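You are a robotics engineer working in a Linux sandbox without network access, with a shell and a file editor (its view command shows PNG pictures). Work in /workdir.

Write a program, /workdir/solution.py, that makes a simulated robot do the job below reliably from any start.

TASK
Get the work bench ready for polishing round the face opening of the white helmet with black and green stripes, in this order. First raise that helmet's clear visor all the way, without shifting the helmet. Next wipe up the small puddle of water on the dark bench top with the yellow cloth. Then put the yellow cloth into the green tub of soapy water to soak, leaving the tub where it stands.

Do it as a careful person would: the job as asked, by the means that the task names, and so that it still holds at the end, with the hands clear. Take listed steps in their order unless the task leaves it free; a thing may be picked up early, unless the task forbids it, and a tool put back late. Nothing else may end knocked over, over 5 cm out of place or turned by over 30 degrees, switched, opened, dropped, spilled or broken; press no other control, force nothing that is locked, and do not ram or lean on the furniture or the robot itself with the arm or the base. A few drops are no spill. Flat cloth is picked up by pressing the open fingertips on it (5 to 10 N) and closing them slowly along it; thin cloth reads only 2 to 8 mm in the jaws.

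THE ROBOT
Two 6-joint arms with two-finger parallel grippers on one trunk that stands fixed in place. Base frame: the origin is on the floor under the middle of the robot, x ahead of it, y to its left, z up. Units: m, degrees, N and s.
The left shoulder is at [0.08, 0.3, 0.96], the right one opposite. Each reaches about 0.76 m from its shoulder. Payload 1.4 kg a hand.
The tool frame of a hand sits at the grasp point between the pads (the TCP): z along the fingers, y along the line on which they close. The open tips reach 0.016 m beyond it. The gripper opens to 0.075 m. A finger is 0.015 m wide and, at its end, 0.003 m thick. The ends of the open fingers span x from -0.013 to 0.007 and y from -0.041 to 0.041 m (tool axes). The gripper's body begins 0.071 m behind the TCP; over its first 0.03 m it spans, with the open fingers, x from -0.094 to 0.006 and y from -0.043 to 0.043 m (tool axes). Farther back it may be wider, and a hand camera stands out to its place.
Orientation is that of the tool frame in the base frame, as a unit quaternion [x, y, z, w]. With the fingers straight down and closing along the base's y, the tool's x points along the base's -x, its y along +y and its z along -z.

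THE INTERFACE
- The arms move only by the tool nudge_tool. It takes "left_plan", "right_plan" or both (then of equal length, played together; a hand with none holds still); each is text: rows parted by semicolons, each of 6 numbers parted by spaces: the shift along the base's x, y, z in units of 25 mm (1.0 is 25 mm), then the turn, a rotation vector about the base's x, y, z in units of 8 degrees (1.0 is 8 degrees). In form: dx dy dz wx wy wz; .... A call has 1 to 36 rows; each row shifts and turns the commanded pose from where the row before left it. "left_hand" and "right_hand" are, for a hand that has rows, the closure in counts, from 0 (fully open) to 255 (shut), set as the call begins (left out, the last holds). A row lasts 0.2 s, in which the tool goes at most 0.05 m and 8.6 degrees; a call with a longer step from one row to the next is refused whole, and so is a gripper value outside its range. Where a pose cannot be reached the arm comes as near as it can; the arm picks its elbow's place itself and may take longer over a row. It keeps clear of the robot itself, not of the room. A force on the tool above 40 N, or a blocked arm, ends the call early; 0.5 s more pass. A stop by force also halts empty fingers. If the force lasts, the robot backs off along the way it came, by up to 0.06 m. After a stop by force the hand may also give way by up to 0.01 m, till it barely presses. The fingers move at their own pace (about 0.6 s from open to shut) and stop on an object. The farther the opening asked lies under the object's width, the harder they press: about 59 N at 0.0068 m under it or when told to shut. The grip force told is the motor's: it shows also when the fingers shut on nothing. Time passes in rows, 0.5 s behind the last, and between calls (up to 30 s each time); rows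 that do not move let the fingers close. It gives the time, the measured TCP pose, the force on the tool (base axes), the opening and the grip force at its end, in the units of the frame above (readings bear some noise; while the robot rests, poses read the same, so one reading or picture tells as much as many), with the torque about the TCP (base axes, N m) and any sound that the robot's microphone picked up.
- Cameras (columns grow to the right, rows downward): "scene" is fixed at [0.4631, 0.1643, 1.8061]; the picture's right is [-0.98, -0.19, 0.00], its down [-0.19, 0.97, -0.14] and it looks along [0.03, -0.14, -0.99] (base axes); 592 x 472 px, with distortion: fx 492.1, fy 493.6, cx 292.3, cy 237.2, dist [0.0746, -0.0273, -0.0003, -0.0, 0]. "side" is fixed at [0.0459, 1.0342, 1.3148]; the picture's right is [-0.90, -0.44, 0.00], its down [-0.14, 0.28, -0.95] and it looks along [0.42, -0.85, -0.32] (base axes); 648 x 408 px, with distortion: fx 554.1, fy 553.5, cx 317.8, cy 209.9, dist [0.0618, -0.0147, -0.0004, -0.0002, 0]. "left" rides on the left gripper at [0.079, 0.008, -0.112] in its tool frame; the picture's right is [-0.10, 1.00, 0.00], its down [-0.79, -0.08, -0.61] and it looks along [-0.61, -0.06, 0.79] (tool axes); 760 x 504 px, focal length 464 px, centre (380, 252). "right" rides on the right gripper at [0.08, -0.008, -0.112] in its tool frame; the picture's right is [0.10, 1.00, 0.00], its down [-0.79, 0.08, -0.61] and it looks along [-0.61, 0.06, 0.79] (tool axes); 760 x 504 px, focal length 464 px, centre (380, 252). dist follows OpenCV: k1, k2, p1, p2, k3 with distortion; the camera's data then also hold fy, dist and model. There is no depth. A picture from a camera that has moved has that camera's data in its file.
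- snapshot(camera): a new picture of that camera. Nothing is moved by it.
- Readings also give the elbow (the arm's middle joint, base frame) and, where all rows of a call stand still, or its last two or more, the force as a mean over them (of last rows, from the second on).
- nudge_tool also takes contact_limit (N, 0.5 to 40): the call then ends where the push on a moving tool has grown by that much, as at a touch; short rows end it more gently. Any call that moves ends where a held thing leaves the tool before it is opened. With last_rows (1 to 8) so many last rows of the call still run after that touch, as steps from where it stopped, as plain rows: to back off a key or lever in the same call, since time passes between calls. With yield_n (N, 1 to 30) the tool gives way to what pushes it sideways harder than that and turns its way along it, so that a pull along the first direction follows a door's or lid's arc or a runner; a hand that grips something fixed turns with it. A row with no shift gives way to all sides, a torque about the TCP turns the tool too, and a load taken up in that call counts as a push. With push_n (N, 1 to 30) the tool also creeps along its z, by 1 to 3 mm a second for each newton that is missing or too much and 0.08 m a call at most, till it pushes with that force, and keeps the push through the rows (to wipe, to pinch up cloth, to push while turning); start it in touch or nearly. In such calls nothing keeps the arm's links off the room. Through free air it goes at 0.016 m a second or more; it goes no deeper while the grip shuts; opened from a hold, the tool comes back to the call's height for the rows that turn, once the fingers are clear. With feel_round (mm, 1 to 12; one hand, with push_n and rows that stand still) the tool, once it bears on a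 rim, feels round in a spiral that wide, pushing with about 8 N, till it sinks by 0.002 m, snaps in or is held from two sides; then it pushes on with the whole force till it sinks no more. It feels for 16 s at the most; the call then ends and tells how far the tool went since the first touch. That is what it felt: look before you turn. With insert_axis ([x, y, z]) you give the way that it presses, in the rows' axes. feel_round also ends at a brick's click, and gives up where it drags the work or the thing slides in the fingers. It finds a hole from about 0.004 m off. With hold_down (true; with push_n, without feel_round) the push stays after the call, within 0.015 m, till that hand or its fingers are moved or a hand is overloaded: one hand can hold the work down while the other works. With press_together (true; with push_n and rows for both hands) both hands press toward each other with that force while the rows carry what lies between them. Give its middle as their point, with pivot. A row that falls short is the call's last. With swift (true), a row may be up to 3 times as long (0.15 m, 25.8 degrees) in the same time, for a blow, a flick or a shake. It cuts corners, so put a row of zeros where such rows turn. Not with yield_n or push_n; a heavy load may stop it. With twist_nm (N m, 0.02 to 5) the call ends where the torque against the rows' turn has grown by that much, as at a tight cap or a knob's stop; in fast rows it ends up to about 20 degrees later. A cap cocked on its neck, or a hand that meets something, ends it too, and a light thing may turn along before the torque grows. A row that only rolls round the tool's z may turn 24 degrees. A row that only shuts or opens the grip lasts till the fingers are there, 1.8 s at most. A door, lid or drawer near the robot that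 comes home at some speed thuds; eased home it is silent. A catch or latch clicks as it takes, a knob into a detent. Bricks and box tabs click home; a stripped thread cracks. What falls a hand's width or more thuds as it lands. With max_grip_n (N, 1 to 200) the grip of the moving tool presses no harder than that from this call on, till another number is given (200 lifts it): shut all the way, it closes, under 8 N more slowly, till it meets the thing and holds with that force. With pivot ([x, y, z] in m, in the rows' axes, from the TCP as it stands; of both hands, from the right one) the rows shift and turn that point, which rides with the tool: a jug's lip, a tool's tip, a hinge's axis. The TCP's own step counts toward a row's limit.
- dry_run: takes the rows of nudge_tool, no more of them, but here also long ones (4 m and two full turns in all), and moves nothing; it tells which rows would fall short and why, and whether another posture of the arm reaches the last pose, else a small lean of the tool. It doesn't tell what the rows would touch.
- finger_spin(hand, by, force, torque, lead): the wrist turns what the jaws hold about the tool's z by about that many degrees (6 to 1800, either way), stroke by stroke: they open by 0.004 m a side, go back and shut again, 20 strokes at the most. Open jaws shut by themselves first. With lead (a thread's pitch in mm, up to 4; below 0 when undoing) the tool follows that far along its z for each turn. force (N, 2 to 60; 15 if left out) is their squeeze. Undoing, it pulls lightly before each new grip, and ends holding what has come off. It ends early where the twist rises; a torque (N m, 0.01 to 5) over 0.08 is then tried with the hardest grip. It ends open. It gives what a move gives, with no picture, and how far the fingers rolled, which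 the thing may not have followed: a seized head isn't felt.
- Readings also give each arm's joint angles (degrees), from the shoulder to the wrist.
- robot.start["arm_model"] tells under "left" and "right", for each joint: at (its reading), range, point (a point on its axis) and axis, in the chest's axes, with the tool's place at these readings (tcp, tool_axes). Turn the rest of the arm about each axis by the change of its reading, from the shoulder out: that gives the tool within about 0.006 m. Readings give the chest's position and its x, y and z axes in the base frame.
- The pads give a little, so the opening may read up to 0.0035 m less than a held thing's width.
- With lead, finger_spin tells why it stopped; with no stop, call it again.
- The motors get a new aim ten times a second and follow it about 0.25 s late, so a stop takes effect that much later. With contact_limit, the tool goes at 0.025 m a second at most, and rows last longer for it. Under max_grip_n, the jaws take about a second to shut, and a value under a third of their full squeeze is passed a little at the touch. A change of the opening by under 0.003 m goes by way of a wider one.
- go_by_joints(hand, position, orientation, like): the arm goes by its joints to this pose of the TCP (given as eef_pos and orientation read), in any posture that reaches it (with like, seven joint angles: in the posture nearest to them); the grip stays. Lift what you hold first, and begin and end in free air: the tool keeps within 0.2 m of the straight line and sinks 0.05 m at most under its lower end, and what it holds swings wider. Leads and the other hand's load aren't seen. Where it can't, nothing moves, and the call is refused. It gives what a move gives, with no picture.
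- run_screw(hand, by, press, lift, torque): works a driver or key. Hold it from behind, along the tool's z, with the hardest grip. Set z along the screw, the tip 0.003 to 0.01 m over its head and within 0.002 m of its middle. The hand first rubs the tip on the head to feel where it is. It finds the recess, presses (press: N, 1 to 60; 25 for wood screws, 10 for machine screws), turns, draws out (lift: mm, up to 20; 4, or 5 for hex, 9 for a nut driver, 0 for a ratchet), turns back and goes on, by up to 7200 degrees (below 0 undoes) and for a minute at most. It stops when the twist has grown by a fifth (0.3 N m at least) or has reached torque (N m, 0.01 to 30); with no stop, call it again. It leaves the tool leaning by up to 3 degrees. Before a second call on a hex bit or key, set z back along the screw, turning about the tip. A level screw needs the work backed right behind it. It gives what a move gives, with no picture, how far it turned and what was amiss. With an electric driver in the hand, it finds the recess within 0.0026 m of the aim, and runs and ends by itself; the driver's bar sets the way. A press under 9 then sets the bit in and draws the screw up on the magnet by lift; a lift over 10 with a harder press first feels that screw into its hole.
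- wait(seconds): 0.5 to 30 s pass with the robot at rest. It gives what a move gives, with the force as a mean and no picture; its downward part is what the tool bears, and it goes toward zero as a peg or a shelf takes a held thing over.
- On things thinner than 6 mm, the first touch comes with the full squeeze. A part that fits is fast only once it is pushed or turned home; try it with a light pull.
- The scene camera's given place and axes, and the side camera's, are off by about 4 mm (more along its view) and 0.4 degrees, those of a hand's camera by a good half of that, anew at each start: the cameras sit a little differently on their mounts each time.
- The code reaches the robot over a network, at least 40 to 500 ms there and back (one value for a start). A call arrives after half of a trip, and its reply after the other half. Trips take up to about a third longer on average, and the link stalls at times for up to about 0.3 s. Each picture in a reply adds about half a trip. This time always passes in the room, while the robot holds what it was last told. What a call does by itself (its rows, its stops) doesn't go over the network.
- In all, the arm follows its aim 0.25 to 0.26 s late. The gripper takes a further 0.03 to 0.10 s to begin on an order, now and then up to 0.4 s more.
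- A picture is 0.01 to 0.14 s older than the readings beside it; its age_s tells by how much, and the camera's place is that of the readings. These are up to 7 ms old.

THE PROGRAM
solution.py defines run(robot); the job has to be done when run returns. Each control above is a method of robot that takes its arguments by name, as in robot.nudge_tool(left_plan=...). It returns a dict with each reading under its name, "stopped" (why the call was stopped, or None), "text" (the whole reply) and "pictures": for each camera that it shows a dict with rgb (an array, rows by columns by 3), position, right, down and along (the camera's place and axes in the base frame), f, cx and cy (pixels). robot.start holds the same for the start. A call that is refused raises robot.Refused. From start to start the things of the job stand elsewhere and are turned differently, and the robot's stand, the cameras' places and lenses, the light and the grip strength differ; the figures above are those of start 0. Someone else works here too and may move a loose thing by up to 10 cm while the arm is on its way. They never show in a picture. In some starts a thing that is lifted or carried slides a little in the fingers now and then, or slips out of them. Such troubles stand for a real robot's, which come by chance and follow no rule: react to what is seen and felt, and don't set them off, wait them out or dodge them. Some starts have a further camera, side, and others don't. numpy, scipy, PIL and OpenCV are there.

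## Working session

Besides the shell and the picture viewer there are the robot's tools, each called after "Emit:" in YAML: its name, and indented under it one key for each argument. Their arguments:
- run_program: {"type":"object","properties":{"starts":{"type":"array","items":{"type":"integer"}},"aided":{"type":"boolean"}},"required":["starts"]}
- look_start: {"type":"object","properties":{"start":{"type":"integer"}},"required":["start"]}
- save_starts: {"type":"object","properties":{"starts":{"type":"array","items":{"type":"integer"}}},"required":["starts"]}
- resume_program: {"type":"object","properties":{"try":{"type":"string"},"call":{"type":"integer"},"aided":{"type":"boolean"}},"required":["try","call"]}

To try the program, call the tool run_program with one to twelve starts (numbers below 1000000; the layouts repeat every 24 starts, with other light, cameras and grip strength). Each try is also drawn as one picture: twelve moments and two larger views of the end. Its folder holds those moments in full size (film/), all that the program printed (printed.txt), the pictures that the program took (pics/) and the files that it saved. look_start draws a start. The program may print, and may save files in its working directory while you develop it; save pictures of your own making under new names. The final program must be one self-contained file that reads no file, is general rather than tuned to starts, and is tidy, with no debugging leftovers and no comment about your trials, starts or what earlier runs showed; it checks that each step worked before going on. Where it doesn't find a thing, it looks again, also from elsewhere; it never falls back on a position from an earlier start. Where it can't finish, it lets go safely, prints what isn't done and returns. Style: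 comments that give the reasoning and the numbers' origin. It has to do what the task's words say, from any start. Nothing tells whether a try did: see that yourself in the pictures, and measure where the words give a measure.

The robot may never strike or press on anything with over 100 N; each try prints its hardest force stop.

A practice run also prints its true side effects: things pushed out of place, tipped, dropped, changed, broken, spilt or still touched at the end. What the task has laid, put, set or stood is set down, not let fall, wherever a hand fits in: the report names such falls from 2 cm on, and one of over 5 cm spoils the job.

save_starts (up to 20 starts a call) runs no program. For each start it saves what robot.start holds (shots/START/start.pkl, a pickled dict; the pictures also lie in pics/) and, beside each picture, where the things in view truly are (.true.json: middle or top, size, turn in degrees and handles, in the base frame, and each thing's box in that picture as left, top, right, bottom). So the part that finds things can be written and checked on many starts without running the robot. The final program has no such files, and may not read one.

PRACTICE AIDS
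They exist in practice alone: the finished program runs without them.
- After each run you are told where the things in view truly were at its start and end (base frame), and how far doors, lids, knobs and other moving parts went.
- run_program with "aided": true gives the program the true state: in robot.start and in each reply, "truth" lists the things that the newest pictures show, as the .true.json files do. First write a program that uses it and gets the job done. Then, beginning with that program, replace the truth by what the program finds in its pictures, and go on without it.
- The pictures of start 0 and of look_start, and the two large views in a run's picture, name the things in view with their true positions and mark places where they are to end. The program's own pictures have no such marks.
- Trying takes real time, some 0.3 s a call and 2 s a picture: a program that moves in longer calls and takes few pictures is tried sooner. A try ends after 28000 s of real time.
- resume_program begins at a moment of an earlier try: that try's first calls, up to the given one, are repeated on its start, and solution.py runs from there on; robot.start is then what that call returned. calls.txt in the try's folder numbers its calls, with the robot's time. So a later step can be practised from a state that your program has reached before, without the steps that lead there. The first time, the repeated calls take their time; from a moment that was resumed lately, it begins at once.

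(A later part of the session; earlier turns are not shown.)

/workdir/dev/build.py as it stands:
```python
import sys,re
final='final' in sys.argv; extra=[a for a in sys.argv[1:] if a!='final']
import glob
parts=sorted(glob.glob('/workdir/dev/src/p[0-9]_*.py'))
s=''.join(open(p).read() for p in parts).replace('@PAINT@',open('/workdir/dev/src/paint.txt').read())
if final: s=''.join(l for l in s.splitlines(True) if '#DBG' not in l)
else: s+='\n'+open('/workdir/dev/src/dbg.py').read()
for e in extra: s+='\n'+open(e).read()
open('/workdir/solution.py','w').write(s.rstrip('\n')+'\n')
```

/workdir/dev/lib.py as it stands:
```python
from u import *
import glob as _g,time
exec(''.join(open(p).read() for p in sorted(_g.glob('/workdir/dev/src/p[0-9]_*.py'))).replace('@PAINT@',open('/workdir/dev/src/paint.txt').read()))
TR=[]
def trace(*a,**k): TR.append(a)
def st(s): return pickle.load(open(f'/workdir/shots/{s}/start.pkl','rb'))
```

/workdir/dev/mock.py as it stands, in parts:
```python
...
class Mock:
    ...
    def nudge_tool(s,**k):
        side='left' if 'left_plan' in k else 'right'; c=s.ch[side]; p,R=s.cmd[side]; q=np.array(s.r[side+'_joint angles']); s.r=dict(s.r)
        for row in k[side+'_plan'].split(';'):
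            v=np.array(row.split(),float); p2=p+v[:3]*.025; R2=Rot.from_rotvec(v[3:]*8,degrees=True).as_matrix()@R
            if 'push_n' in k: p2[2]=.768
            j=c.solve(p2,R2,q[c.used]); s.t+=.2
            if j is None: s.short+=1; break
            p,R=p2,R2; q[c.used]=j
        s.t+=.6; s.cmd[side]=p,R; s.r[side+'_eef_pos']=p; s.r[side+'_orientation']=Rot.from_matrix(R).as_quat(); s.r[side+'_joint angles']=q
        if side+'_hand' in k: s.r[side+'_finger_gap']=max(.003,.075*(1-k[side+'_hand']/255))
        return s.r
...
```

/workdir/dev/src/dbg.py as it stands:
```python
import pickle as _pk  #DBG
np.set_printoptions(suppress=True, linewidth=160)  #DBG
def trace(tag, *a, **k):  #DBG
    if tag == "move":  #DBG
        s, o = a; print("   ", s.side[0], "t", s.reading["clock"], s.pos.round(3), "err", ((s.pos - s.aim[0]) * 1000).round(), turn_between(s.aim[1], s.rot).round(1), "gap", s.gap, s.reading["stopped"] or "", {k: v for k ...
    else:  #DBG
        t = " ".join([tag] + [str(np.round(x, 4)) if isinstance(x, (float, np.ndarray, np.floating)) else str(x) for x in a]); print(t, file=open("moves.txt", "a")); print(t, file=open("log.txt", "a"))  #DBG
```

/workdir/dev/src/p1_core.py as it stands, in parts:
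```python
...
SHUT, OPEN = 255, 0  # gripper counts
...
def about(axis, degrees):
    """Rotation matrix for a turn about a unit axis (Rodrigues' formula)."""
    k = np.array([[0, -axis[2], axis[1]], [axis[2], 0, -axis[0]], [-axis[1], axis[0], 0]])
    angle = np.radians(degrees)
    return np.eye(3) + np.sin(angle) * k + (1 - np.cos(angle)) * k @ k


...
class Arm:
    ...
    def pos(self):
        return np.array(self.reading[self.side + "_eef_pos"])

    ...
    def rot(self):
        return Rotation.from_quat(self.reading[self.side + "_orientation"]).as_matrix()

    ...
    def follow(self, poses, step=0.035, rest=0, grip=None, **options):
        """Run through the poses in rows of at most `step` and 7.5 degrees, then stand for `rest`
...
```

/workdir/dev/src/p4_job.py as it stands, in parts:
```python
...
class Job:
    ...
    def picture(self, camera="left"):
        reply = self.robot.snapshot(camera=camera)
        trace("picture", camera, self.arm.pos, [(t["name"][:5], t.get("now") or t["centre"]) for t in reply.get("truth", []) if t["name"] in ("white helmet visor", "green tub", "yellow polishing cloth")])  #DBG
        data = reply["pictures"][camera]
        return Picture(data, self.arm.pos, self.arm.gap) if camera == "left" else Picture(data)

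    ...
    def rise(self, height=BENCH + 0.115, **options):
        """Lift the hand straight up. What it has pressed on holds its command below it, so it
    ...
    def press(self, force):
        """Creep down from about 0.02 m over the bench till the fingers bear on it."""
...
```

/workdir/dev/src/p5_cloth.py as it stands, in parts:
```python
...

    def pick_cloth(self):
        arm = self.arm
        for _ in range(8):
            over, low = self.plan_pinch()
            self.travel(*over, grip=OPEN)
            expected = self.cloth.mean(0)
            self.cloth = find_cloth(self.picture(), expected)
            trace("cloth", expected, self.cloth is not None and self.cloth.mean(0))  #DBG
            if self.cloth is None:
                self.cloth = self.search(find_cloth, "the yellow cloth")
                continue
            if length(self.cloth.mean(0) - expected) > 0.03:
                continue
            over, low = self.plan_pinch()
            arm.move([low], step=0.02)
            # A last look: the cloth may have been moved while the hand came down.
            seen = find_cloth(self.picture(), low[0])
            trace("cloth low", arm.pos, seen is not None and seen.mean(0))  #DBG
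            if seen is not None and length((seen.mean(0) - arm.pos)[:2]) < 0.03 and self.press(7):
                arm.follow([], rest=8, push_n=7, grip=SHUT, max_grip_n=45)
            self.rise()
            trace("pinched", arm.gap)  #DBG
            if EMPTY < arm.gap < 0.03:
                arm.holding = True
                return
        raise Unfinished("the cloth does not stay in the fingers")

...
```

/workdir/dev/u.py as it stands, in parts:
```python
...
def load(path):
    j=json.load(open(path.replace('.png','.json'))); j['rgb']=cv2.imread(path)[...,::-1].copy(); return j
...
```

View /workdir/runs/012_start6/film.png

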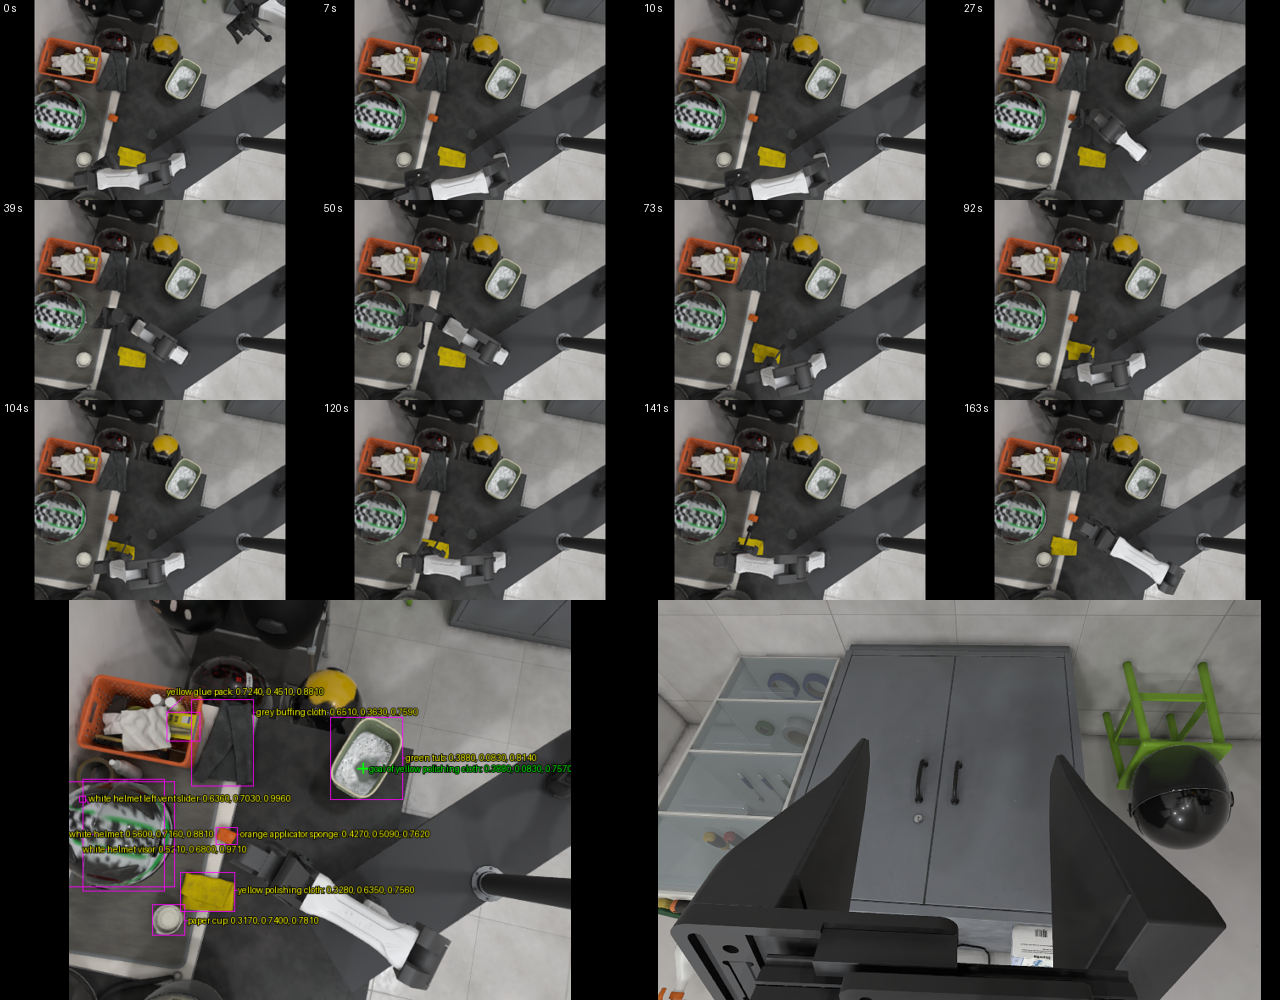

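View /workdir/runs/012_start8/film.png

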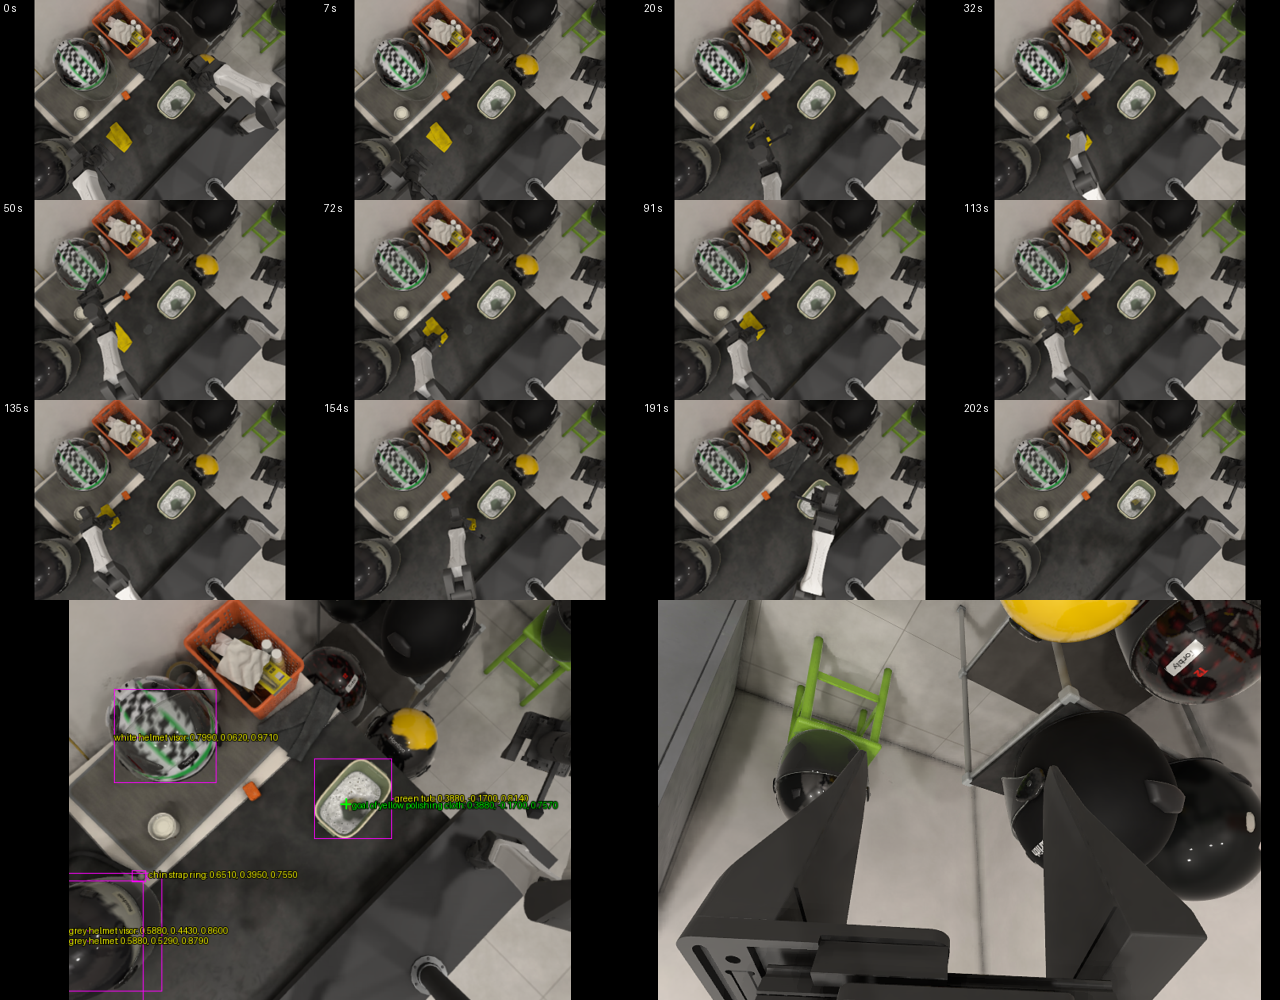

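```bash
cd /workdir/runs; for r in 011_start0 011_start1 011_start10 012_start*; do echo $r $(grep pinched $r/log.txt | cut -d' ' -f2) '| water' $(grep -c '^water' $r/log.txt) '|' $(grep 'picture scene' $r/log.txt | tail -2 | grep -o "'yello', \[[^]]*\]"); done; grep -n 'push_n' 012_start6/calls.txt | head -3 | cut -c1-200;  grep -n 'push_n' 012_start8/calls.txt | head -3 | cut -c1-200; sed -n 44,52p 012_start6/calls.txt | cut -c1-160
```

```text
011_start0 0.0032 | water 2 | 'yello', [0.478, -0.105, 0.819] 'yello', [0.472, -0.099, 0.781]
011_start1 0.0032 | water 2 | 'yello', [0.289, 0.109, 0.819] 'yello', [0.288, 0.114, 0.778]
011_start10 0.0035 | water 3 | 'yello', [0.428, -0.051, 0.812] 'yello', [0.425, -0.044, 0.773]
012_start2 0.0022 | water 2 | 'yello', [0.381, -0.135, 0.793] 'yello', [0.383, -0.142, 0.771]
012_start3 0.0 0.0 0.0016 | water 2 | 'yello', [0.437, -0.076, 0.787] 'yello', [0.44, -0.071, 0.778]
012_start5 0.0034 | water 2 | 'yello', [0.327, -0.117, 0.813] 'yello', [0.334, -0.115, 0.774]
012_start6 0.0001 0.0001 0.0 0.0 0.0 | water 1 | 'yello', [0.191, 0.535, 0.753] 'yello', [0.191, 0.535, 0.753]
012_start7 0.003 | water 2 | 'yello', [0.368, -0.174, 0.804] 'yello', [0.376, -0.176, 0.774]
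012_start8 0.0002 0.0 0.0001 0.0023 | water 2 | 'yello', [0.403, -0.191, 0.798] 'yello', [0.398, -0.19, 0.768]
44 59.7 s nudge_tool
45 59.7 s snapshot
46 62.0 s nudge_tool
47 62.0 s snapshot
48 64.3 s nudge_tool
49 65.5 s nudge_tool
50 72.5 s nudge_tool
51 73.7 s nudge_tool
52 75.1 s nudge_tool
```

```bash
cd /workdir/dev; cat > xr.py <<'E'
def resumed(robot, s):
    import pickle
    S = pickle.load(open(f'/workdir/shots/{s}/start.pkl', 'rb'))
    st = dict(robot.start); print('keys', 'arm_model' in st)
    r = robot.wait(seconds=0.5)
    class R:
        start = {**S, **{k: v for k, v in r.items() if k not in ('pictures', 'arm_model')}}
        def __getattr__(self, n): return getattr(robot, n)
    return Job(R())
E
cat > x2.py <<'E'
def run(robot):
    job = resumed(robot, 6); a = job.arm; rot = a.rot
    def rep(tag):
        r = a.reading; tips = [a.pos + a.rot @ [0, y, 0.016] for y in (-0.039, 0.039)]
        print(tag, 'tilt %.2f' % np.degrees(np.arcsin(a.rot[2, 1])), 'tips', [round(1000 * (t[2] - .75), 1) for t in tips], a.pos.round(4), 'F', r['left_force'], 'T', (a.rot.T @ r['left_wrist_torque']).round(2), 'gap', a.gap, r['clock'])
    rep('start'); job.press(7); rep('pressed')
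    a.follow([], rest=8, push_n=7, yield_n=1); rep('yield')
    p = a.aim[0]
    for t in (8, -8, 8, -8, 0):
        a.follow([(p, rot @ about(X, t))], rest=3, push_n=7); rep('rock %d' % t)
        job.picture()
E
python build.py xr.py x2.py
```

```text
(no output)
```

Emit:
resume_program:
  try: "012_start6"
  call: 47
  aided: true

```text
start 6: the program ran to its end; ended at 78 s after 14 calls; force stops 0; side effects: cloth yellow is still touched; picture: runs/013_start6/film.png
truly, at the start (base frame, m): white helmet visor middle [0.48, 0.642, 0.887], turned to 19.8 degrees (shut 0.0, open 75.0); yellow polishing cloth middle [0.191, 0.535, 0.753]; green tub middle [0.388, 0.083, 0.814], turned -154.0 degrees; grey helmet visor middle [0.103, 0.8, 0.86], turned to -0.0 degrees (shut 0.0, open 75.0); paper cup middle [0.317, 0.74, 0.781], turned -23.0 degrees; chin strap ring middle [0.181, 0.811, 0.755], turned -45.0 degrees; tissue scrap middle [0.305, 0.789, 0.754]; grey helmet middle [0.042, 0.86, 0.879], turned 45.0 degrees; orange applicator sponge middle [0.427, 0.509, 0.762]; red helmet chin strap middle [0.211, 0.962, 0.761]; grey work mat middle [0.508, 0.731, 0.751]; white helmet middle [0.56, 0.716, 0.881], turned -47.0 degrees; red helmet visor middle [0.268, 1.044, 0.935], turned to 39.6 degrees (shut 0.0, open 75.0); white helmet right vent slider middle [0.554, 0.792, 0.996], slid to -0.0 (shut 0.0, open 0.009)
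truly, at the end (base frame, m): white helmet visor middle [0.521, 0.68, 0.971], turned to 75.0 degrees (shut 0.0, open 75.0); yellow polishing cloth middle [0.193, 0.535, 0.753]; green tub middle [0.388, 0.083, 0.814], turned -154.0 degrees; orange applicator sponge middle [0.427, 0.509, 0.762]; paper cup middle [0.317, 0.74, 0.781], turned -23.0 degrees; tissue scrap middle [0.305, 0.789, 0.754]; chin strap ring middle [0.181, 0.811, 0.755], turned -45.0 degrees; grey helmet visor middle [0.103, 0.8, 0.86], turned to -0.0 degrees (shut 0.0, open 75.0); grey work mat middle [0.508, 0.731, 0.751]; grey helmet middle [0.042, 0.86, 0.879], turned 45.0 degrees; red helmet chin strap middle [0.211, 0.962, 0.761]
truly, parts that move: white helmet visor turns from 0 (shut) to 75 (open) degrees: 19.8 at the start, 19.8 to 75 on the way, 75 at the end; grey helmet visor turns from 0 (shut) to 75 (open) degrees: -0 at the start, -0 to -0 on the way, -0 at the end; red helmet visor turns from 0 (shut) to 75 (open) degrees: 39.6 at the start, 39.6 to 39.6 on the way, 39.6 at the end; white helmet right vent slider slides from 0 (shut) to 9 (open) mm: -0 at the start, -0 to -0 on the way, -0 at the end; white helmet left vent slider slides from 0 (shut) to 9 (open) mm: -0 at the start, -0 to -0 on the way, 0 at the end; spray button slides from 0 (shut) to 5 (open) mm: -0 at the start, -0 to -0 on the way, -0 at the end
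keys True
start tilt -0.29 tips [np.float64(25.8), np.float64(25.4)] [0.1934 0.5193 0.7916] F [1.2, -0.6, 1.9] T [-0.01  0.03 -0.02] gap 0.0748 62.6
pressed tilt -0.29 tips [np.float64(3.6), np.float64(3.2)] [0.1938 0.5202 0.7694] F [0.0, -1.6, 8.5] T [-0.31 -0.03  0.02] gap 0.0748 66.0
yield tilt 0.22 tips [np.float64(3.0), np.float64(3.2)] [0.1943 0.5202 0.7691] F [-1.1, 0.6, 10.2] T [-0.25 -0.03  0.04] gap 0.0747 68.1
rock 8 tilt -7.06 tips [np.float64(10.9), np.float64(1.3)] [0.1929 0.5192 0.772 ] F [0.0, 2.5, 11.6] T [-0.47 -0.01 -0.04] gap 0.0747 69.7
rock -8 tilt 7.14 tips [np.float64(-1.7), np.float64(8.0)] [0.1955 0.5218 0.769 ] F [-3.1, -2.1, 9.2] T [ 0.43 -0.05 -0.04] gap 0.0748 71.7
rock 8 tilt -7.67 tips [np.float64(11.3), np.float64(0.9)] [0.1943 0.5192 0.772 ] F [0.0, 2.6, 11.3] T [-0.48 -0.05 -0.07] gap 0.0748 73.6
rock -8 tilt 6.57 tips [np.float64(-1.9), np.float64(7.1)] [0.1968 0.5213 0.7685] F [-2.2, -0.7, 10.2] T [ 0.43 -0.01 -0.03] gap 0.0748 75.6
rock 0 tilt 0.14 tips [np.float64(3.1), np.float64(3.3)] [0.1954 0.5206 0.7692] F [0.9, 2.5, 10.9] T [-0.38 -0.1   0.01] gap 0.0748 77.4
```

```bash
cd /workdir/dev; cat > x2.py <<'E'
def run(robot):
    job = resumed(robot, 6); a = job.arm; rot = a.rot
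    def rep(tag):
        r = a.reading
        print(tag, 'tilt %.2f' % np.degrees(np.arcsin(a.rot[2, 1])), a.pos.round(4), 'F', r['left_force'], 'T', (a.rot.T @ r['left_wrist_torque']).round(2), 'gap', a.gap)
    job.press(7); rep('pressed')
    p = a.aim[0]
    for t in (-2, -3, -4, -5, -6, -7, -8, -7, -6, -5, -4, -3, -2, -5):
        a.follow([(p, rot @ about(X, t))], rest=3, push_n=7); rep('rock %d' % t)
    a.follow([], rest=8, push_n=7, grip=SHUT, max_grip_n=45); rep('shut'); job.rise(); rep('up'); job.picture()
E
python build.py xr.py x2.py
```

```text
(no output)
```

Emit:
resume_program:
  try: "012_start6"
  call: 47

```text
start 6: the program ran to its end; ended at 92 s after 21 calls; force stops 0; side effects: cloth yellow is still touched; picture: runs/014_start6/film.png
truly, at the start (base frame, m): white helmet visor middle [0.48, 0.642, 0.887], turned to 19.8 degrees (shut 0.0, open 75.0); yellow polishing cloth middle [0.191, 0.535, 0.753]; green tub middle [0.388, 0.083, 0.814], turned -154.0 degrees; grey helmet visor middle [0.103, 0.8, 0.86], turned to -0.0 degrees (shut 0.0, open 75.0); paper cup middle [0.317, 0.74, 0.781], turned -23.0 degrees; chin strap ring middle [0.181, 0.811, 0.755], turned -45.0 degrees; tissue scrap middle [0.305, 0.789, 0.754]; grey helmet middle [0.042, 0.86, 0.879], turned 45.0 degrees; orange applicator sponge middle [0.427, 0.509, 0.762]; red helmet chin strap middle [0.211, 0.962, 0.761]; grey work mat middle [0.508, 0.731, 0.751]; white helmet middle [0.56, 0.716, 0.881], turned -47.0 degrees; red helmet visor middle [0.268, 1.044, 0.935], turned to 39.6 degrees (shut 0.0, open 75.0); white helmet right vent slider middle [0.554, 0.792, 0.996], slid to -0.0 (shut 0.0, open 0.009)
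truly, at the end (base frame, m): white helmet visor middle [0.521, 0.68, 0.971], turned to 75.0 degrees (shut 0.0, open 75.0); yellow polishing cloth middle [0.184, 0.527, 0.837]; green tub middle [0.388, 0.083, 0.814], turned -154.0 degrees; orange applicator sponge middle [0.427, 0.509, 0.762]; paper cup middle [0.317, 0.74, 0.781], turned -23.0 degrees; grey helmet visor middle [0.103, 0.8, 0.86], turned to -0.0 degrees (shut 0.0, open 75.0); chin strap ring middle [0.181, 0.811, 0.755], turned -45.0 degrees; tissue scrap middle [0.305, 0.789, 0.754]; grey helmet middle [0.042, 0.86, 0.879], turned 45.0 degrees; grey work mat middle [0.508, 0.731, 0.751]; white helmet middle [0.56, 0.716, 0.881], turned -48.0 degrees; red helmet chin strap middle [0.211, 0.962, 0.761]
truly, parts that move: white helmet visor turns from 0 (shut) to 75 (open) degrees: 19.8 at the start, 19.8 to 75 on the way, 75 at the end; grey helmet visor turns from 0 (shut) to 75 (open) degrees: -0 at the start, -0 to -0 on the way, -0 at the end; red helmet visor turns from 0 (shut) to 75 (open) degrees: 39.6 at the start, 39.6 to 39.6 on the way, 39.6 at the end; white helmet right vent slider slides from 0 (shut) to 9 (open) mm: -0 at the start, -0 to -0 on the way, -0 at the end
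keys True
pressed tilt -0.29 [0.1937 0.5202 0.7694] F [-1.1, 0.4, 8.5] T [-0.23 -0.06  0.01] gap 0.0748
rock -2 tilt 1.39 [0.1943 0.5205 0.7686] F [-1.4, -1.9, 9.0] T [-0.19 -0.01  0.05] gap 0.0748
rock -3 tilt 1.99 [0.1943 0.5207 0.7684] F [-1.6, -0.8, 10.1] T [-0.23 -0.06  0.04] gap 0.0747
rock -4 tilt 2.93 [0.1943 0.5209 0.7681] F [-2.0, -1.4, 10.8] T [-0.24 -0.06  0.01] gap 0.0747
rock -5 tilt 4.03 [0.1945 0.521  0.7677] F [-1.2, 0.1, 10.8] T [-0.23 -0.06  0.04] gap 0.0747
rock -6 tilt 5.05 [0.1947 0.521  0.7672] F [-1.7, -0.2, 10.3] T [-0.02 -0.05  0.03] gap 0.0748
rock -7 tilt 5.50 [0.195  0.5212 0.7674] F [-3.7, -1.4, 10.1] T [ 0.42 -0.04 -0.03] gap 0.0747
rock -8 tilt 6.04 [0.1959 0.5218 0.768 ] F [-3.1, -1.0, 9.5] T [ 0.49 -0.05 -0.01] gap 0.0747
rock -7 tilt 5.78 [0.1965 0.5219 0.7675] F [-1.9, 1.8, 10.9] T [ 0.55 -0.04 -0.09] gap 0.0747
rock -6 tilt 5.11 [0.1965 0.5217 0.7671] F [-0.3, 3.2, 10.5] T [-0.13 -0.03  0.01] gap 0.0751
rock -5 tilt 4.62 [0.1963 0.5217 0.7672] F [1.4, 4.5, 10.8] T [-0.36 -0.06  0.  ] gap 0.0751
rock -4 tilt 3.73 [0.1957 0.5216 0.7674] F [2.0, 2.7, 11.4] T [-0.4  -0.12 -0.04] gap 0.0751
rock -3 tilt 2.85 [0.1956 0.5215 0.7678] F [0.9, 1.7, 11.4] T [-0.41 -0.1  -0.01] gap 0.0751
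rock -2 tilt 1.87 [0.1954 0.5216 0.768 ] F [1.2, 1.8, 11.8] T [-0.41 -0.14 -0.05] gap 0.0751
rock -5 tilt 3.58 [0.1959 0.5216 0.7677] F [-0.7, 0.6, 9.7] T [-0.18 -0.02 -0.04] gap 0.0751
shut tilt 4.50 [0.1942 0.5193 0.7669] F [-0.7, 0.8, 10.6] T [ 0.09 -0.15 -0.05] gap 0.0032
up tilt 5.29 [0.1929 0.5148 0.8641] F [-0.5, 0.4, -2.0] T [0.03 0.05 0.01] gap 0.0031
```

```bash
cd /workdir/dev && python - <<'E'
s=open('src/p5_cloth.py').read()
s=s.replace('''    def pick_cloth(self):''','''    def level_fingertips(self):
        """A skew of 6 degrees leaves one open fingertip 8 mm in the air, and the other one then only
        drags the cloth. A push on one tip shows as 0.3 N m about the tool's x, three times the
        wrist's friction, so the hand rocks over till that torque changes sides."""
        arm = self.arm

        def side():
            return np.sign(arm.rot[:, 0] @ arm.reading["left_wrist_torque"])

        def rock(degrees):
            arm.follow([(arm.aim[0], arm.aim[1] @ about(X, degrees))], rest=2, push_n=7)
            trace("rock", degrees, np.degrees(arm.rot[2, 1]), arm.rot[:, 0] @ arm.reading["left_wrist_torque"])  #DBG

        first = side()
        for _ in range(7):
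            rock(1.5 * first)
            if side() != first:
                return rock(-0.75 * first)
        rock(-7 * first)  # no change of sides was felt: the likeliest skew is a middling one

    def pick_cloth(self):''')
s=s.replace('''                arm.follow([], rest=8, push_n=7, grip=SHUT''','''                self.level_fingertips()
                arm.follow([], rest=8, push_n=7, grip=SHUT''')
open('src/p5_cloth.py','w').write(s)
E
python build.py; sed -i "s/s.t+=.6;/s.t+=.6; s.r['left_wrist_torque']=np.random.randn(3);/" mock.py
cat > sm.py <<'E'
import sys,re,glob
for d in sorted(sum((glob.glob('/workdir/runs/%s_*'%a) for a in sys.argv[1:]),[]),key=lambda d:(d[:18],int(d.split('start')[1]))):
    L=open(d+'/log.txt').read().split('\n'); g=lambda k:[l[len(k):].split() for l in L if l.startswith(k)]
    rocks=g('rock '); 
    print(d.split('/')[-1],'lifts',len(g('lift ')),'visor',[a[0] for a in g('visor after')],'hover',len(g('cloth ['))  ,'rock',len(rocks),rocks and rocks[-1][1][:4],'pinch',[a[0] for a in g('pinched')],'water',[a[-1] if len(a)>5 else '-' for a in g('water ')],'tub',[a[0][:4] for a in g('tub ')],'stray',g('stray'))
E
```

```text
(no output)
```

Emit:
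run_program:
  starts: [3,6,8,13,14,18]
  aided: true

```text
start 3: the program ran to its end; ended at 152 s after 95 calls; force stops 0; side effects: none; picture: runs/015_start3/film.png
truly, at the start (base frame, m): white helmet visor middle [0.794, 0.115, 0.887], turned to 19.8 degrees (shut 0.0, open 75.0); yellow polishing cloth middle [0.513, 0.243, 0.753]; green tub middle [0.439, -0.077, 0.814], turned -173.0 degrees; grey helmet visor middle [0.638, 0.493, 0.86], turned to -0.0 degrees (shut 0.0, open 75.0); grey buffing cloth middle [0.717, -0.204, 0.759]; chin strap ring middle [0.701, 0.445, 0.755], turned -90.0 degrees; paper cup middle [0.747, 0.299, 0.781], turned -68.0 degrees; orange applicator sponge middle [0.662, 0.058, 0.762]; grey helmet middle [0.638, 0.579, 0.879], turned 0.0 degrees; grey helmet right vent slider middle [0.584, 0.681, 0.957], slid to -0.0 (shut 0.0, open 0.009); black and yellow helmet middle [0.478, -0.459, 0.483], turned 180.0 degrees; yellow glue pack middle [0.831, -0.192, 0.881], turned -88.0 degrees; black and yellow helmet visor middle [0.478, -0.365, 0.453], turned to -0.0 degrees (shut 0.0, open 75.0)
truly, at the end (base frame, m): white helmet visor middle [0.848, 0.112, 0.97], turned to 74.5 degrees (shut 0.0, open 75.0); yellow polishing cloth middle [0.457, -0.099, 0.773]; green tub middle [0.439, -0.077, 0.814], turned -173.0 degrees; grey helmet visor middle [0.638, 0.493, 0.86], turned to -0.0 degrees (shut 0.0, open 75.0); grey helmet right vent slider middle [0.584, 0.681, 0.957], slid to -0.0 (shut 0.0, open 0.009); grey helmet middle [0.638, 0.579, 0.879], turned 0.0 degrees
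truly, parts that move: white helmet visor turns from 0 (shut) to 75 (open) degrees: 19.8 at the start, 19.8 to 74.5 on the way, 74.5 at the end; grey helmet visor turns from 0 (shut) to 75 (open) degrees: -0 at the start, -0 to -0 on the way, -0 at the end; grey helmet right vent slider slides from 0 (shut) to 9 (open) mm: -0 at the start, -0 to -0 on the way, -0 at the end; black and yellow helmet visor turns from 0 (shut) to 75 (open) degrees: -0 at the start, -0 to -0 on the way, -0 at the end; spray button slides from 0 (shut) to 5 (open) mm: -0 at the start, -0 to -0 on the way, -0 at the end; white helmet left vent slider slides from 0 (shut) to 9 (open) mm: -0 at the start, -0 to -0 on the way, -0 at the end
All done.

start 6: the program ran to its end; ended at 133 s after 82 calls; force stops 0; side effects: none; picture: runs/015_start6/film.png
truly, at the start (base frame, m): white helmet visor middle [0.48, 0.642, 0.887], turned to 19.8 degrees (shut 0.0, open 75.0); yellow polishing cloth middle [0.191, 0.535, 0.753]; green tub middle [0.388, 0.083, 0.814], turned -154.0 degrees; grey helmet visor middle [0.103, 0.8, 0.86], turned to -0.0 degrees (shut 0.0, open 75.0); paper cup middle [0.317, 0.74, 0.781], turned -23.0 degrees; chin strap ring middle [0.181, 0.811, 0.755], turned -45.0 degrees; tissue scrap middle [0.305, 0.789, 0.754]; grey helmet middle [0.042, 0.86, 0.879], turned 45.0 degrees; orange applicator sponge middle [0.427, 0.509, 0.762]; red helmet chin strap middle [0.211, 0.962, 0.761]; grey work mat middle [0.508, 0.731, 0.751]; white helmet middle [0.56, 0.716, 0.881], turned -47.0 degrees; red helmet visor middle [0.268, 1.044, 0.935], turned to 39.6 degrees (shut 0.0, open 75.0); white helmet right vent slider middle [0.554, 0.792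, 0.996], slid to -0.0 (shut 0.0, open 0.009)
truly, at the end (base frame, m): white helmet visor middle [0.521, 0.68, 0.971], turned to 75.0 degrees (shut 0.0, open 75.0); yellow polishing cloth middle [0.386, 0.099, 0.777]; green tub middle [0.388, 0.083, 0.814], turned -154.0 degrees; orange applicator sponge middle [0.427, 0.509, 0.762]; paper cup middle [0.317, 0.74, 0.781], turned -23.0 degrees; white helmet middle [0.56, 0.716, 0.881], turned -48.0 degrees; yellow glue pack middle [0.724, 0.451, 0.881], turned -43.0 degrees; grey buffing cloth middle [0.651, 0.363, 0.759]; white helmet left vent slider middle [0.636, 0.703, 0.996], slid to -0.0 (shut 0.0, open 0.009); white helmet right vent slider middle [0.554, 0.792, 0.996], slid to -0.0 (shut 0.0, open 0.009)
truly, parts that move: white helmet visor turns from 0 (shut) to 75 (open) degrees: 19.8 at the start, 19.8 to 75 on the way, 75 at the end; grey helmet visor turns from 0 (shut) to 75 (open) degrees: -0 at the start, -0 to -0 on the way, -0 at the end; red helmet visor turns from 0 (shut) to 75 (open) degrees: 39.6 at the start, 39.6 to 39.6 on the way, 39.6 at the end; white helmet right vent slider slides from 0 (shut) to 9 (open) mm: -0 at the start, -0 to -0 on the way, -0 at the end; white helmet left vent slider slides from 0 (shut) to 9 (open) mm: -0 at the start, -0 to -0 on the way, -0 at the end; spray button slides from 0 (shut) to 5 (open) mm: -0 at the start, -0 to -0 on the way, -0 at the end; black and yellow helmet visor turns from 0 (shut) to 75 (open) degrees: -0 at the start, -0 to -0 on the way, -0 at the end
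All done.

start 8: the program ran to its end; ended at 139 s after 86 calls; force stops 0; side effects: none; picture: runs/015_start8/film.png
truly, at the start (base frame, m): white helmet visor middle [0.744, 0.065, 0.887], turned to 19.8 degrees (shut 0.0, open 75.0); yellow polishing cloth middle [0.463, 0.193, 0.753]; green tub middle [0.388, -0.17, 0.814], turned -175.0 degrees; grey helmet visor middle [0.588, 0.443, 0.86], turned to -0.0 degrees (shut 0.0, open 75.0); chin strap ring middle [0.651, 0.395, 0.755], turned -90.0 degrees; grey helmet middle [0.588, 0.529, 0.879], turned 0.0 degrees; paper cup middle [0.697, 0.249, 0.781], turned -68.0 degrees; tissue scrap middle [0.724, 0.292, 0.754]; orange applicator sponge middle [0.612, 0.008, 0.762]; grey buffing cloth middle [0.667, -0.254, 0.759]; red helmet chin strap middle [0.779, 0.481, 0.761]
truly, at the end (base frame, m): white helmet visor middle [0.797, 0.062, 0.969], turned to 73.5 degrees (shut 0.0, open 75.0); yellow polishing cloth middle [0.404, -0.193, 0.774]; green tub middle [0.388, -0.17, 0.814], turned -175.0 degrees; grey helmet visor middle [0.588, 0.443, 0.86], turned to -0.0 degrees (shut 0.0, open 75.0); grey helmet middle [0.588, 0.529, 0.879], turned 0.0 degrees; chin strap ring middle [0.651, 0.395, 0.755], turned -90.0 degrees
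truly, parts that move: white helmet visor turns from 0 (shut) to 75 (open) degrees: 19.8 at the start, 19.8 to 73.5 on the way, 73.5 at the end; grey helmet visor turns from 0 (shut) to 75 (open) degrees: -0 at the start, -0 to -0 on the way, -0 at the end; white helmet right vent slider slides from 0 (shut) to 9 (open) mm: -0 at the start, -0 to -0 on the way, 0 at the end; white helmet left vent slider slides from 0 (shut) to 9 (open) mm: -0 at the start, -0 to -0 on the way, 0 at the end; spray button slides from 0 (shut) to 5 (open) mm: -0 at the start, -0 to -0 on the way, -0 at the end
All done.

start 13: the program ran to its end; ended at 158 s after 81 calls; force stops 0; side effects: none; picture: runs/015_start13/film.png
truly, at the start (base frame, m): white helmet visor middle [0.551, 0.642, 0.887], turned to 19.8 degrees (shut 0.0, open 75.0); yellow polishing cloth middle [0.262, 0.535, 0.753]; green tub middle [0.443, 0.054, 0.814], turned 125.0 degrees; grey helmet visor middle [0.173, 0.8, 0.86], turned to -0.0 degrees (shut 0.0, open 75.0); chin strap ring middle [0.252, 0.811, 0.755], turned -45.0 degrees; paper cup middle [0.388, 0.74, 0.781], turned -23.0 degrees; grey helmet middle [0.113, 0.86, 0.879], turned 45.0 degrees; orange applicator sponge middle [0.498, 0.509, 0.762]; red helmet chin strap middle [0.282, 0.962, 0.761]; grey work mat middle [0.578, 0.731, 0.751]
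truly, at the end (base frame, m): white helmet visor middle [0.592, 0.68, 0.971], turned to 75.0 degrees (shut 0.0, open 75.0); yellow polishing cloth middle [0.458, 0.054, 0.775]; green tub middle [0.443, 0.054, 0.814], turned 125.0 degrees; orange applicator sponge middle [0.498, 0.509, 0.762]; paper cup middle [0.388, 0.74, 0.781], turned -23.0 degrees; grey helmet visor middle [0.173, 0.8, 0.86], turned to -0.0 degrees (shut 0.0, open 75.0)
truly, parts that move: white helmet visor turns from 0 (shut) to 75 (open) degrees: 19.8 at the start, 19.8 to 75 on the way, 75 at the end; grey helmet visor turns from 0 (shut) to 75 (open) degrees: -0 at the start, -0 to -0 on the way, -0 at the end; white helmet right vent slider slides from 0 (shut) to 9 (open) mm: -0 at the start, -0 to -0 on the way, -0 at the end; white helmet left vent slider slides from 0 (shut) to 9 (open) mm: -0 at the start, -0 to -0 on the way, -0 at the end; spray button slides from 0 (shut) to 5 (open) mm: -0 at the start, -0 to -0 on the way, -0 at the end; black and yellow helmet visor turns from 0 (shut) to 75 (open) degrees: -0 at the start, -0 to -0 on the way, -0 at the end
All done.

start 14: the program ran to its end; ended at 156 s after 100 calls; force stops 0; side effects: none; picture: runs/015_start14/film.png
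truly, at the start (base frame, m): white helmet visor middle [0.794, 0.165, 0.887], turned to 19.8 degrees (shut 0.0, open 75.0); yellow polishing cloth middle [0.513, 0.293, 0.753]; green tub middle [0.484, -0.085, 0.814], turned -135.0 degrees; grey helmet visor middle [0.638, 0.543, 0.86], turned to -0.0 degrees (shut 0.0, open 75.0); orange applicator sponge middle [0.662, 0.108, 0.762]; paper cup middle [0.747, 0.349, 0.781], turned -68.0 degrees; grey buffing cloth middle [0.717, -0.154, 0.759]; chin strap ring middle [0.701, 0.495, 0.755], turned -90.0 degrees; black and yellow helmet middle [0.478, -0.409, 0.483], turned 180.0 degrees; grey helmet middle [0.638, 0.629, 0.879], turned 0.0 degrees; matt black helmet middle [0.67, -0.627, 0.764], turned 0.0 degrees; black and yellow helmet visor middle [0.478, -0.315, 0.453], turned to -0.0 degrees (shut 0.0, open 75.0)
truly, at the end (base frame, m): white helmet visor middle [0.85, 0.162, 0.971], turned to 75.0 degrees (shut 0.0, open 75.0); yellow polishing cloth middle [0.501, -0.089, 0.774]; green tub middle [0.484, -0.085, 0.814], turned -135.0 degrees; grey helmet visor middle [0.638, 0.543, 0.86], turned to -0.0 degrees (shut 0.0, open 75.0); grey helmet middle [0.638, 0.629, 0.879], turned 0.0 degrees
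truly, parts that move: white helmet visor turns from 0 (shut) to 75 (open) degrees: 19.8 at the start, 19.8 to 75 on the way, 75 at the end; grey helmet visor turns from 0 (shut) to 75 (open) degrees: -0 at the start, -0 to -0 on the way, -0 at the end; black and yellow helmet visor turns from 0 (shut) to 75 (open) degrees: -0 at the start, -0 to -0 on the way, -0 at the end; white helmet right vent slider slides from 0 (shut) to 9 (open) mm: -0 at the start, -0 to -0 on the way, -0 at the end; spray button slides from 0 (shut) to 5 (open) mm: -0 at the start, -0 to -0 on the way, -0 at the end; white helmet left vent slider slides from 0 (shut) to 9 (open) mm: -0 at the start, -0 to -0 on the way, -0 at the end
All done.

start 18: the program ran to its end; ended at 160 s after 81 calls; force stops 0; side effects: none; picture: runs/015_start18/film.png
truly, at the start (base frame, m): white helmet visor middle [0.515, 0.678, 0.887], turned to 19.8 degrees (shut 0.0, open 75.0); yellow polishing cloth middle [0.227, 0.57, 0.753]; green tub middle [0.448, 0.25, 0.814], turned 82.0 degrees; grey helmet visor middle [0.138, 0.835, 0.86], turned to -0.0 degrees (shut 0.0, open 75.0); paper cup middle [0.353, 0.775, 0.781], turned -23.0 degrees; tissue scrap middle [0.341, 0.824, 0.754]; orange applicator sponge middle [0.462, 0.544, 0.762]; grey helmet middle [0.077, 0.896, 0.879], turned 45.0 degrees; grey work mat middle [0.543, 0.766, 0.751]; white helmet middle [0.596, 0.751, 0.881], turned -47.0 degrees
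truly, at the end (base frame, m): white helmet visor middle [0.556, 0.715, 0.971], turned to 75.0 degrees (shut 0.0, open 75.0); yellow polishing cloth middle [0.459, 0.251, 0.774]; green tub middle [0.448, 0.25, 0.814], turned 82.0 degrees; orange applicator sponge middle [0.462, 0.544, 0.762]; paper cup middle [0.353, 0.775, 0.781], turned -23.0 degrees
truly, parts that move: white helmet visor turns from 0 (shut) to 75 (open) degrees: 19.8 at the start, 19.8 to 75 on the way, 75 at the end; grey helmet visor turns from 0 (shut) to 75 (open) degrees: -0 at the start, -0 to -0 on the way, -0 at the end; white helmet left vent slider slides from 0 (shut) to 9 (open) mm: -0 at the start, -0 to -0 on the way, -0 at the end; black and yellow helmet visor turns from 0 (shut) to 75 (open) degrees: -0 at the start, -0 to -0 on the way, -0 at the end
All done.
```

```bash
cd /workdir/dev; python sm.py 015; cat lv.sh; for r in 015_start8 015_start3; do grep -E '^(picture left|lift|visor after|  visor)' ../runs/$r/log.txt | awk '/^picture/{match($0,/white., [0-9.]+/); t=substr($0,RSTART+8,RLENGTH-8)} /^  visor/{v=$3" "$4" "$5} /^lift|^visor/{print t, $0, v}' | cut -c1-130; done
```

```text
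015_start3 lifts 14 visor ['76.0'] hover 1 rock 4 2.21 pinch ['0.003'] water ['0.0253', '0.0073', '-'] tub ['0.85', '0.64', '0.74', '0.88', '0.40'] stray []
015_start6 lifts 13 visor ['76.1'] hover 1 rock 6 5.71 pinch ['0.0035'] water ['0.0207', '-'] tub ['0.87', '0.60', '0.56', '0.90', '0.98'] stray []
015_start8 lifts 14 visor ['74.9'] hover 1 rock 4 2.34 pinch ['0.0033'] water ['0.0246', '-'] tub ['0.91', '0.73', '0.74', '0.92', '0.92'] stray []
015_start13 lifts 14 visor ['75.9'] hover 1 rock 3 -3.8 pinch ['0.0032'] water ['0.0245', '-'] tub ['0.84', '0.72', '0.69', '0.83', '0.99'] stray []
015_start14 lifts 15 visor ['76.2'] hover 1 rock 2 -1.2 pinch ['0.0035'] water ['0.0249', '0.0021', '-'] tub ['0.85', '0.62', '0.66', '0.87', '0.90'] stray []
015_start18 lifts 14 visor ['75.9'] hover 1 rock 3 -3.8 pinch ['0.0028'] water ['0.0172', '-'] tub ['0.92', '0.67', '0.64', '0.93', '0.87'] stray []
grep "^lift\|^visor\|^picture left" $1/log.txt | sed 's/picture left//; s/lift/\tlift/; s/visor after/\tafter/' | tr -d '\n' | sed 's/ \[(/\n[(/g' | cut -c1-140; echo
19.9 lift 19.7 depth 0.0412 under 0.0144 lag [0.0024 0.0007 0.0099] 1 0.5652 0.0547 0.1107
19.9 lift 19.7 depth 0.0394 under 0.0137 lag [0.0039 0.0001 0.0151] 2 0.5747 0.0574 0.1104
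19.9 lift 19.7 depth 0.0378 under 0.0131 lag [ 0.0052 -0.0007  0.0209] 3 0.5856 0.0566 0.1109
20.2 lift 19.9 depth 0.0362 under 0.0128 lag [ 0.0067 -0.001   0.0263] 4 0.6148 0.0589 0.1085
21.3 lift 21.0 depth 0.0361 under 0.0132 lag [ 0.0076 -0.0011  0.0297] 0 0.6161 0.0674 0.1136
28.1 lift 28.0 depth 0.0348 under 0.0132 lag [ 0.0071 -0.0013  0.0307] 0 0.6155 0.0976 0.1798
36.4 lift 36.2 depth 0.0344 under 0.0134 lag [ 0.0052 -0.001   0.0271] 0 0.6831 0.1068 0.128
43.4 lift 43.0 depth 0.0305 under 0.0132 lag [0.0048 0.     0.0271] 0 0.6768 0.1033 0.3116
47.2 lift 47.0 depth 0.0292 under 0.0137 lag [ 0.0088 -0.0003  0.0374] 0 0.588 0.1077 0.3569
56.0 lift 55.9 depth 0.0284 under 0.0153 lag [0.0058 0.0015 0.0328] 0 0.6125 0.0886 0.2008
63.9 lift 64.2 depth 0.0249 under 0.0162 lag [0.0052 0.0022 0.0306] 0 0.5735 0.1153 0.2901
72.8 lift 73.4 depth 0.0148 under 0.0117 lag [0.0036 0.0023 0.0129] 0 0.6415 0.0769 0.149
73.2 lift 73.8 depth 0.0145 under 0.0122 lag [0.0053 0.0026 0.0148] 1 0.6561 0.1484 0.163
73.4 lift 74.0 depth 0.0141 under 0.0118 lag [0.005  0.0023 0.0176] 2 0.6529 0.1442 0.1505
73.5 visor after 74.9 0.5414 0.1852 0.2151
19.8 lift 19.6 depth 0.0426 under 0.0184 lag [0.0033 0.0026 0.0124] 1 0.5944 0.0551 0.1059
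19.8 lift 19.5 depth 0.0401 under 0.0179 lag [0.0052 0.0019 0.0179] 2 0.5673 0.0551 0.1114
19.9 lift 19.6 depth 0.0384 under 0.0171 lag [0.0067 0.0015 0.0231] 3 0.5833 0.0548 0.1077
20.1 lift 19.8 depth 0.0371 under 0.0167 lag [0.0082 0.0014 0.0285] 4 0.5879 0.0563 0.1085
20.8 lift 20.5 depth 0.0363 under 0.0166 lag [0.0092 0.0007 0.0328] 0 0.5995 0.066 0.1089
21.9 lift 21.6 depth 0.036 under 0.0169 lag [0.0101 0.0006 0.036 ] 0 0.6156 0.0706 0.1132
29.5 lift 29.4 depth 0.0354 under 0.0168 lag [0.0094 0.0004 0.0341] 0 0.6341 0.1064 0.1657
38.1 lift 37.9 depth 0.0327 under 0.0174 lag [0.0071 0.0009 0.0295] 0 0.6271 0.1055 0.1205
42.6 lift 42.3 depth 0.0309 under 0.0165 lag [0.0089 0.0009 0.0376] 0 0.668 0.1044 0.3238
51.0 lift 50.9 depth 0.0309 under 0.0182 lag [0.0066 0.0018 0.0343] 0 0.6632 0.0863 0.3743
57.8 lift 57.9 depth 0.028 under 0.0188 lag [0.0053 0.0025 0.0351] 0 0.6452 0.1065 0.1688
68.2 lift 68.7 depth 0.0173 under 0.0159 lag [0.0051 0.0027 0.0207] 0 0.6068 0.0841 0.1695
71.0 lift 71.5 depth 0.0167 under 0.0154 lag [0.0058 0.0031 0.0202] 0 0.6014 0.1206 0.159
74.4 lift 75.2 depth 0.0114 under 0.0143 lag [0.005  0.003  0.0137] 0 0.6103 0.1271 0.1637
74.5 visor after 76.0 0.5259 0.1802 0.2172
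```

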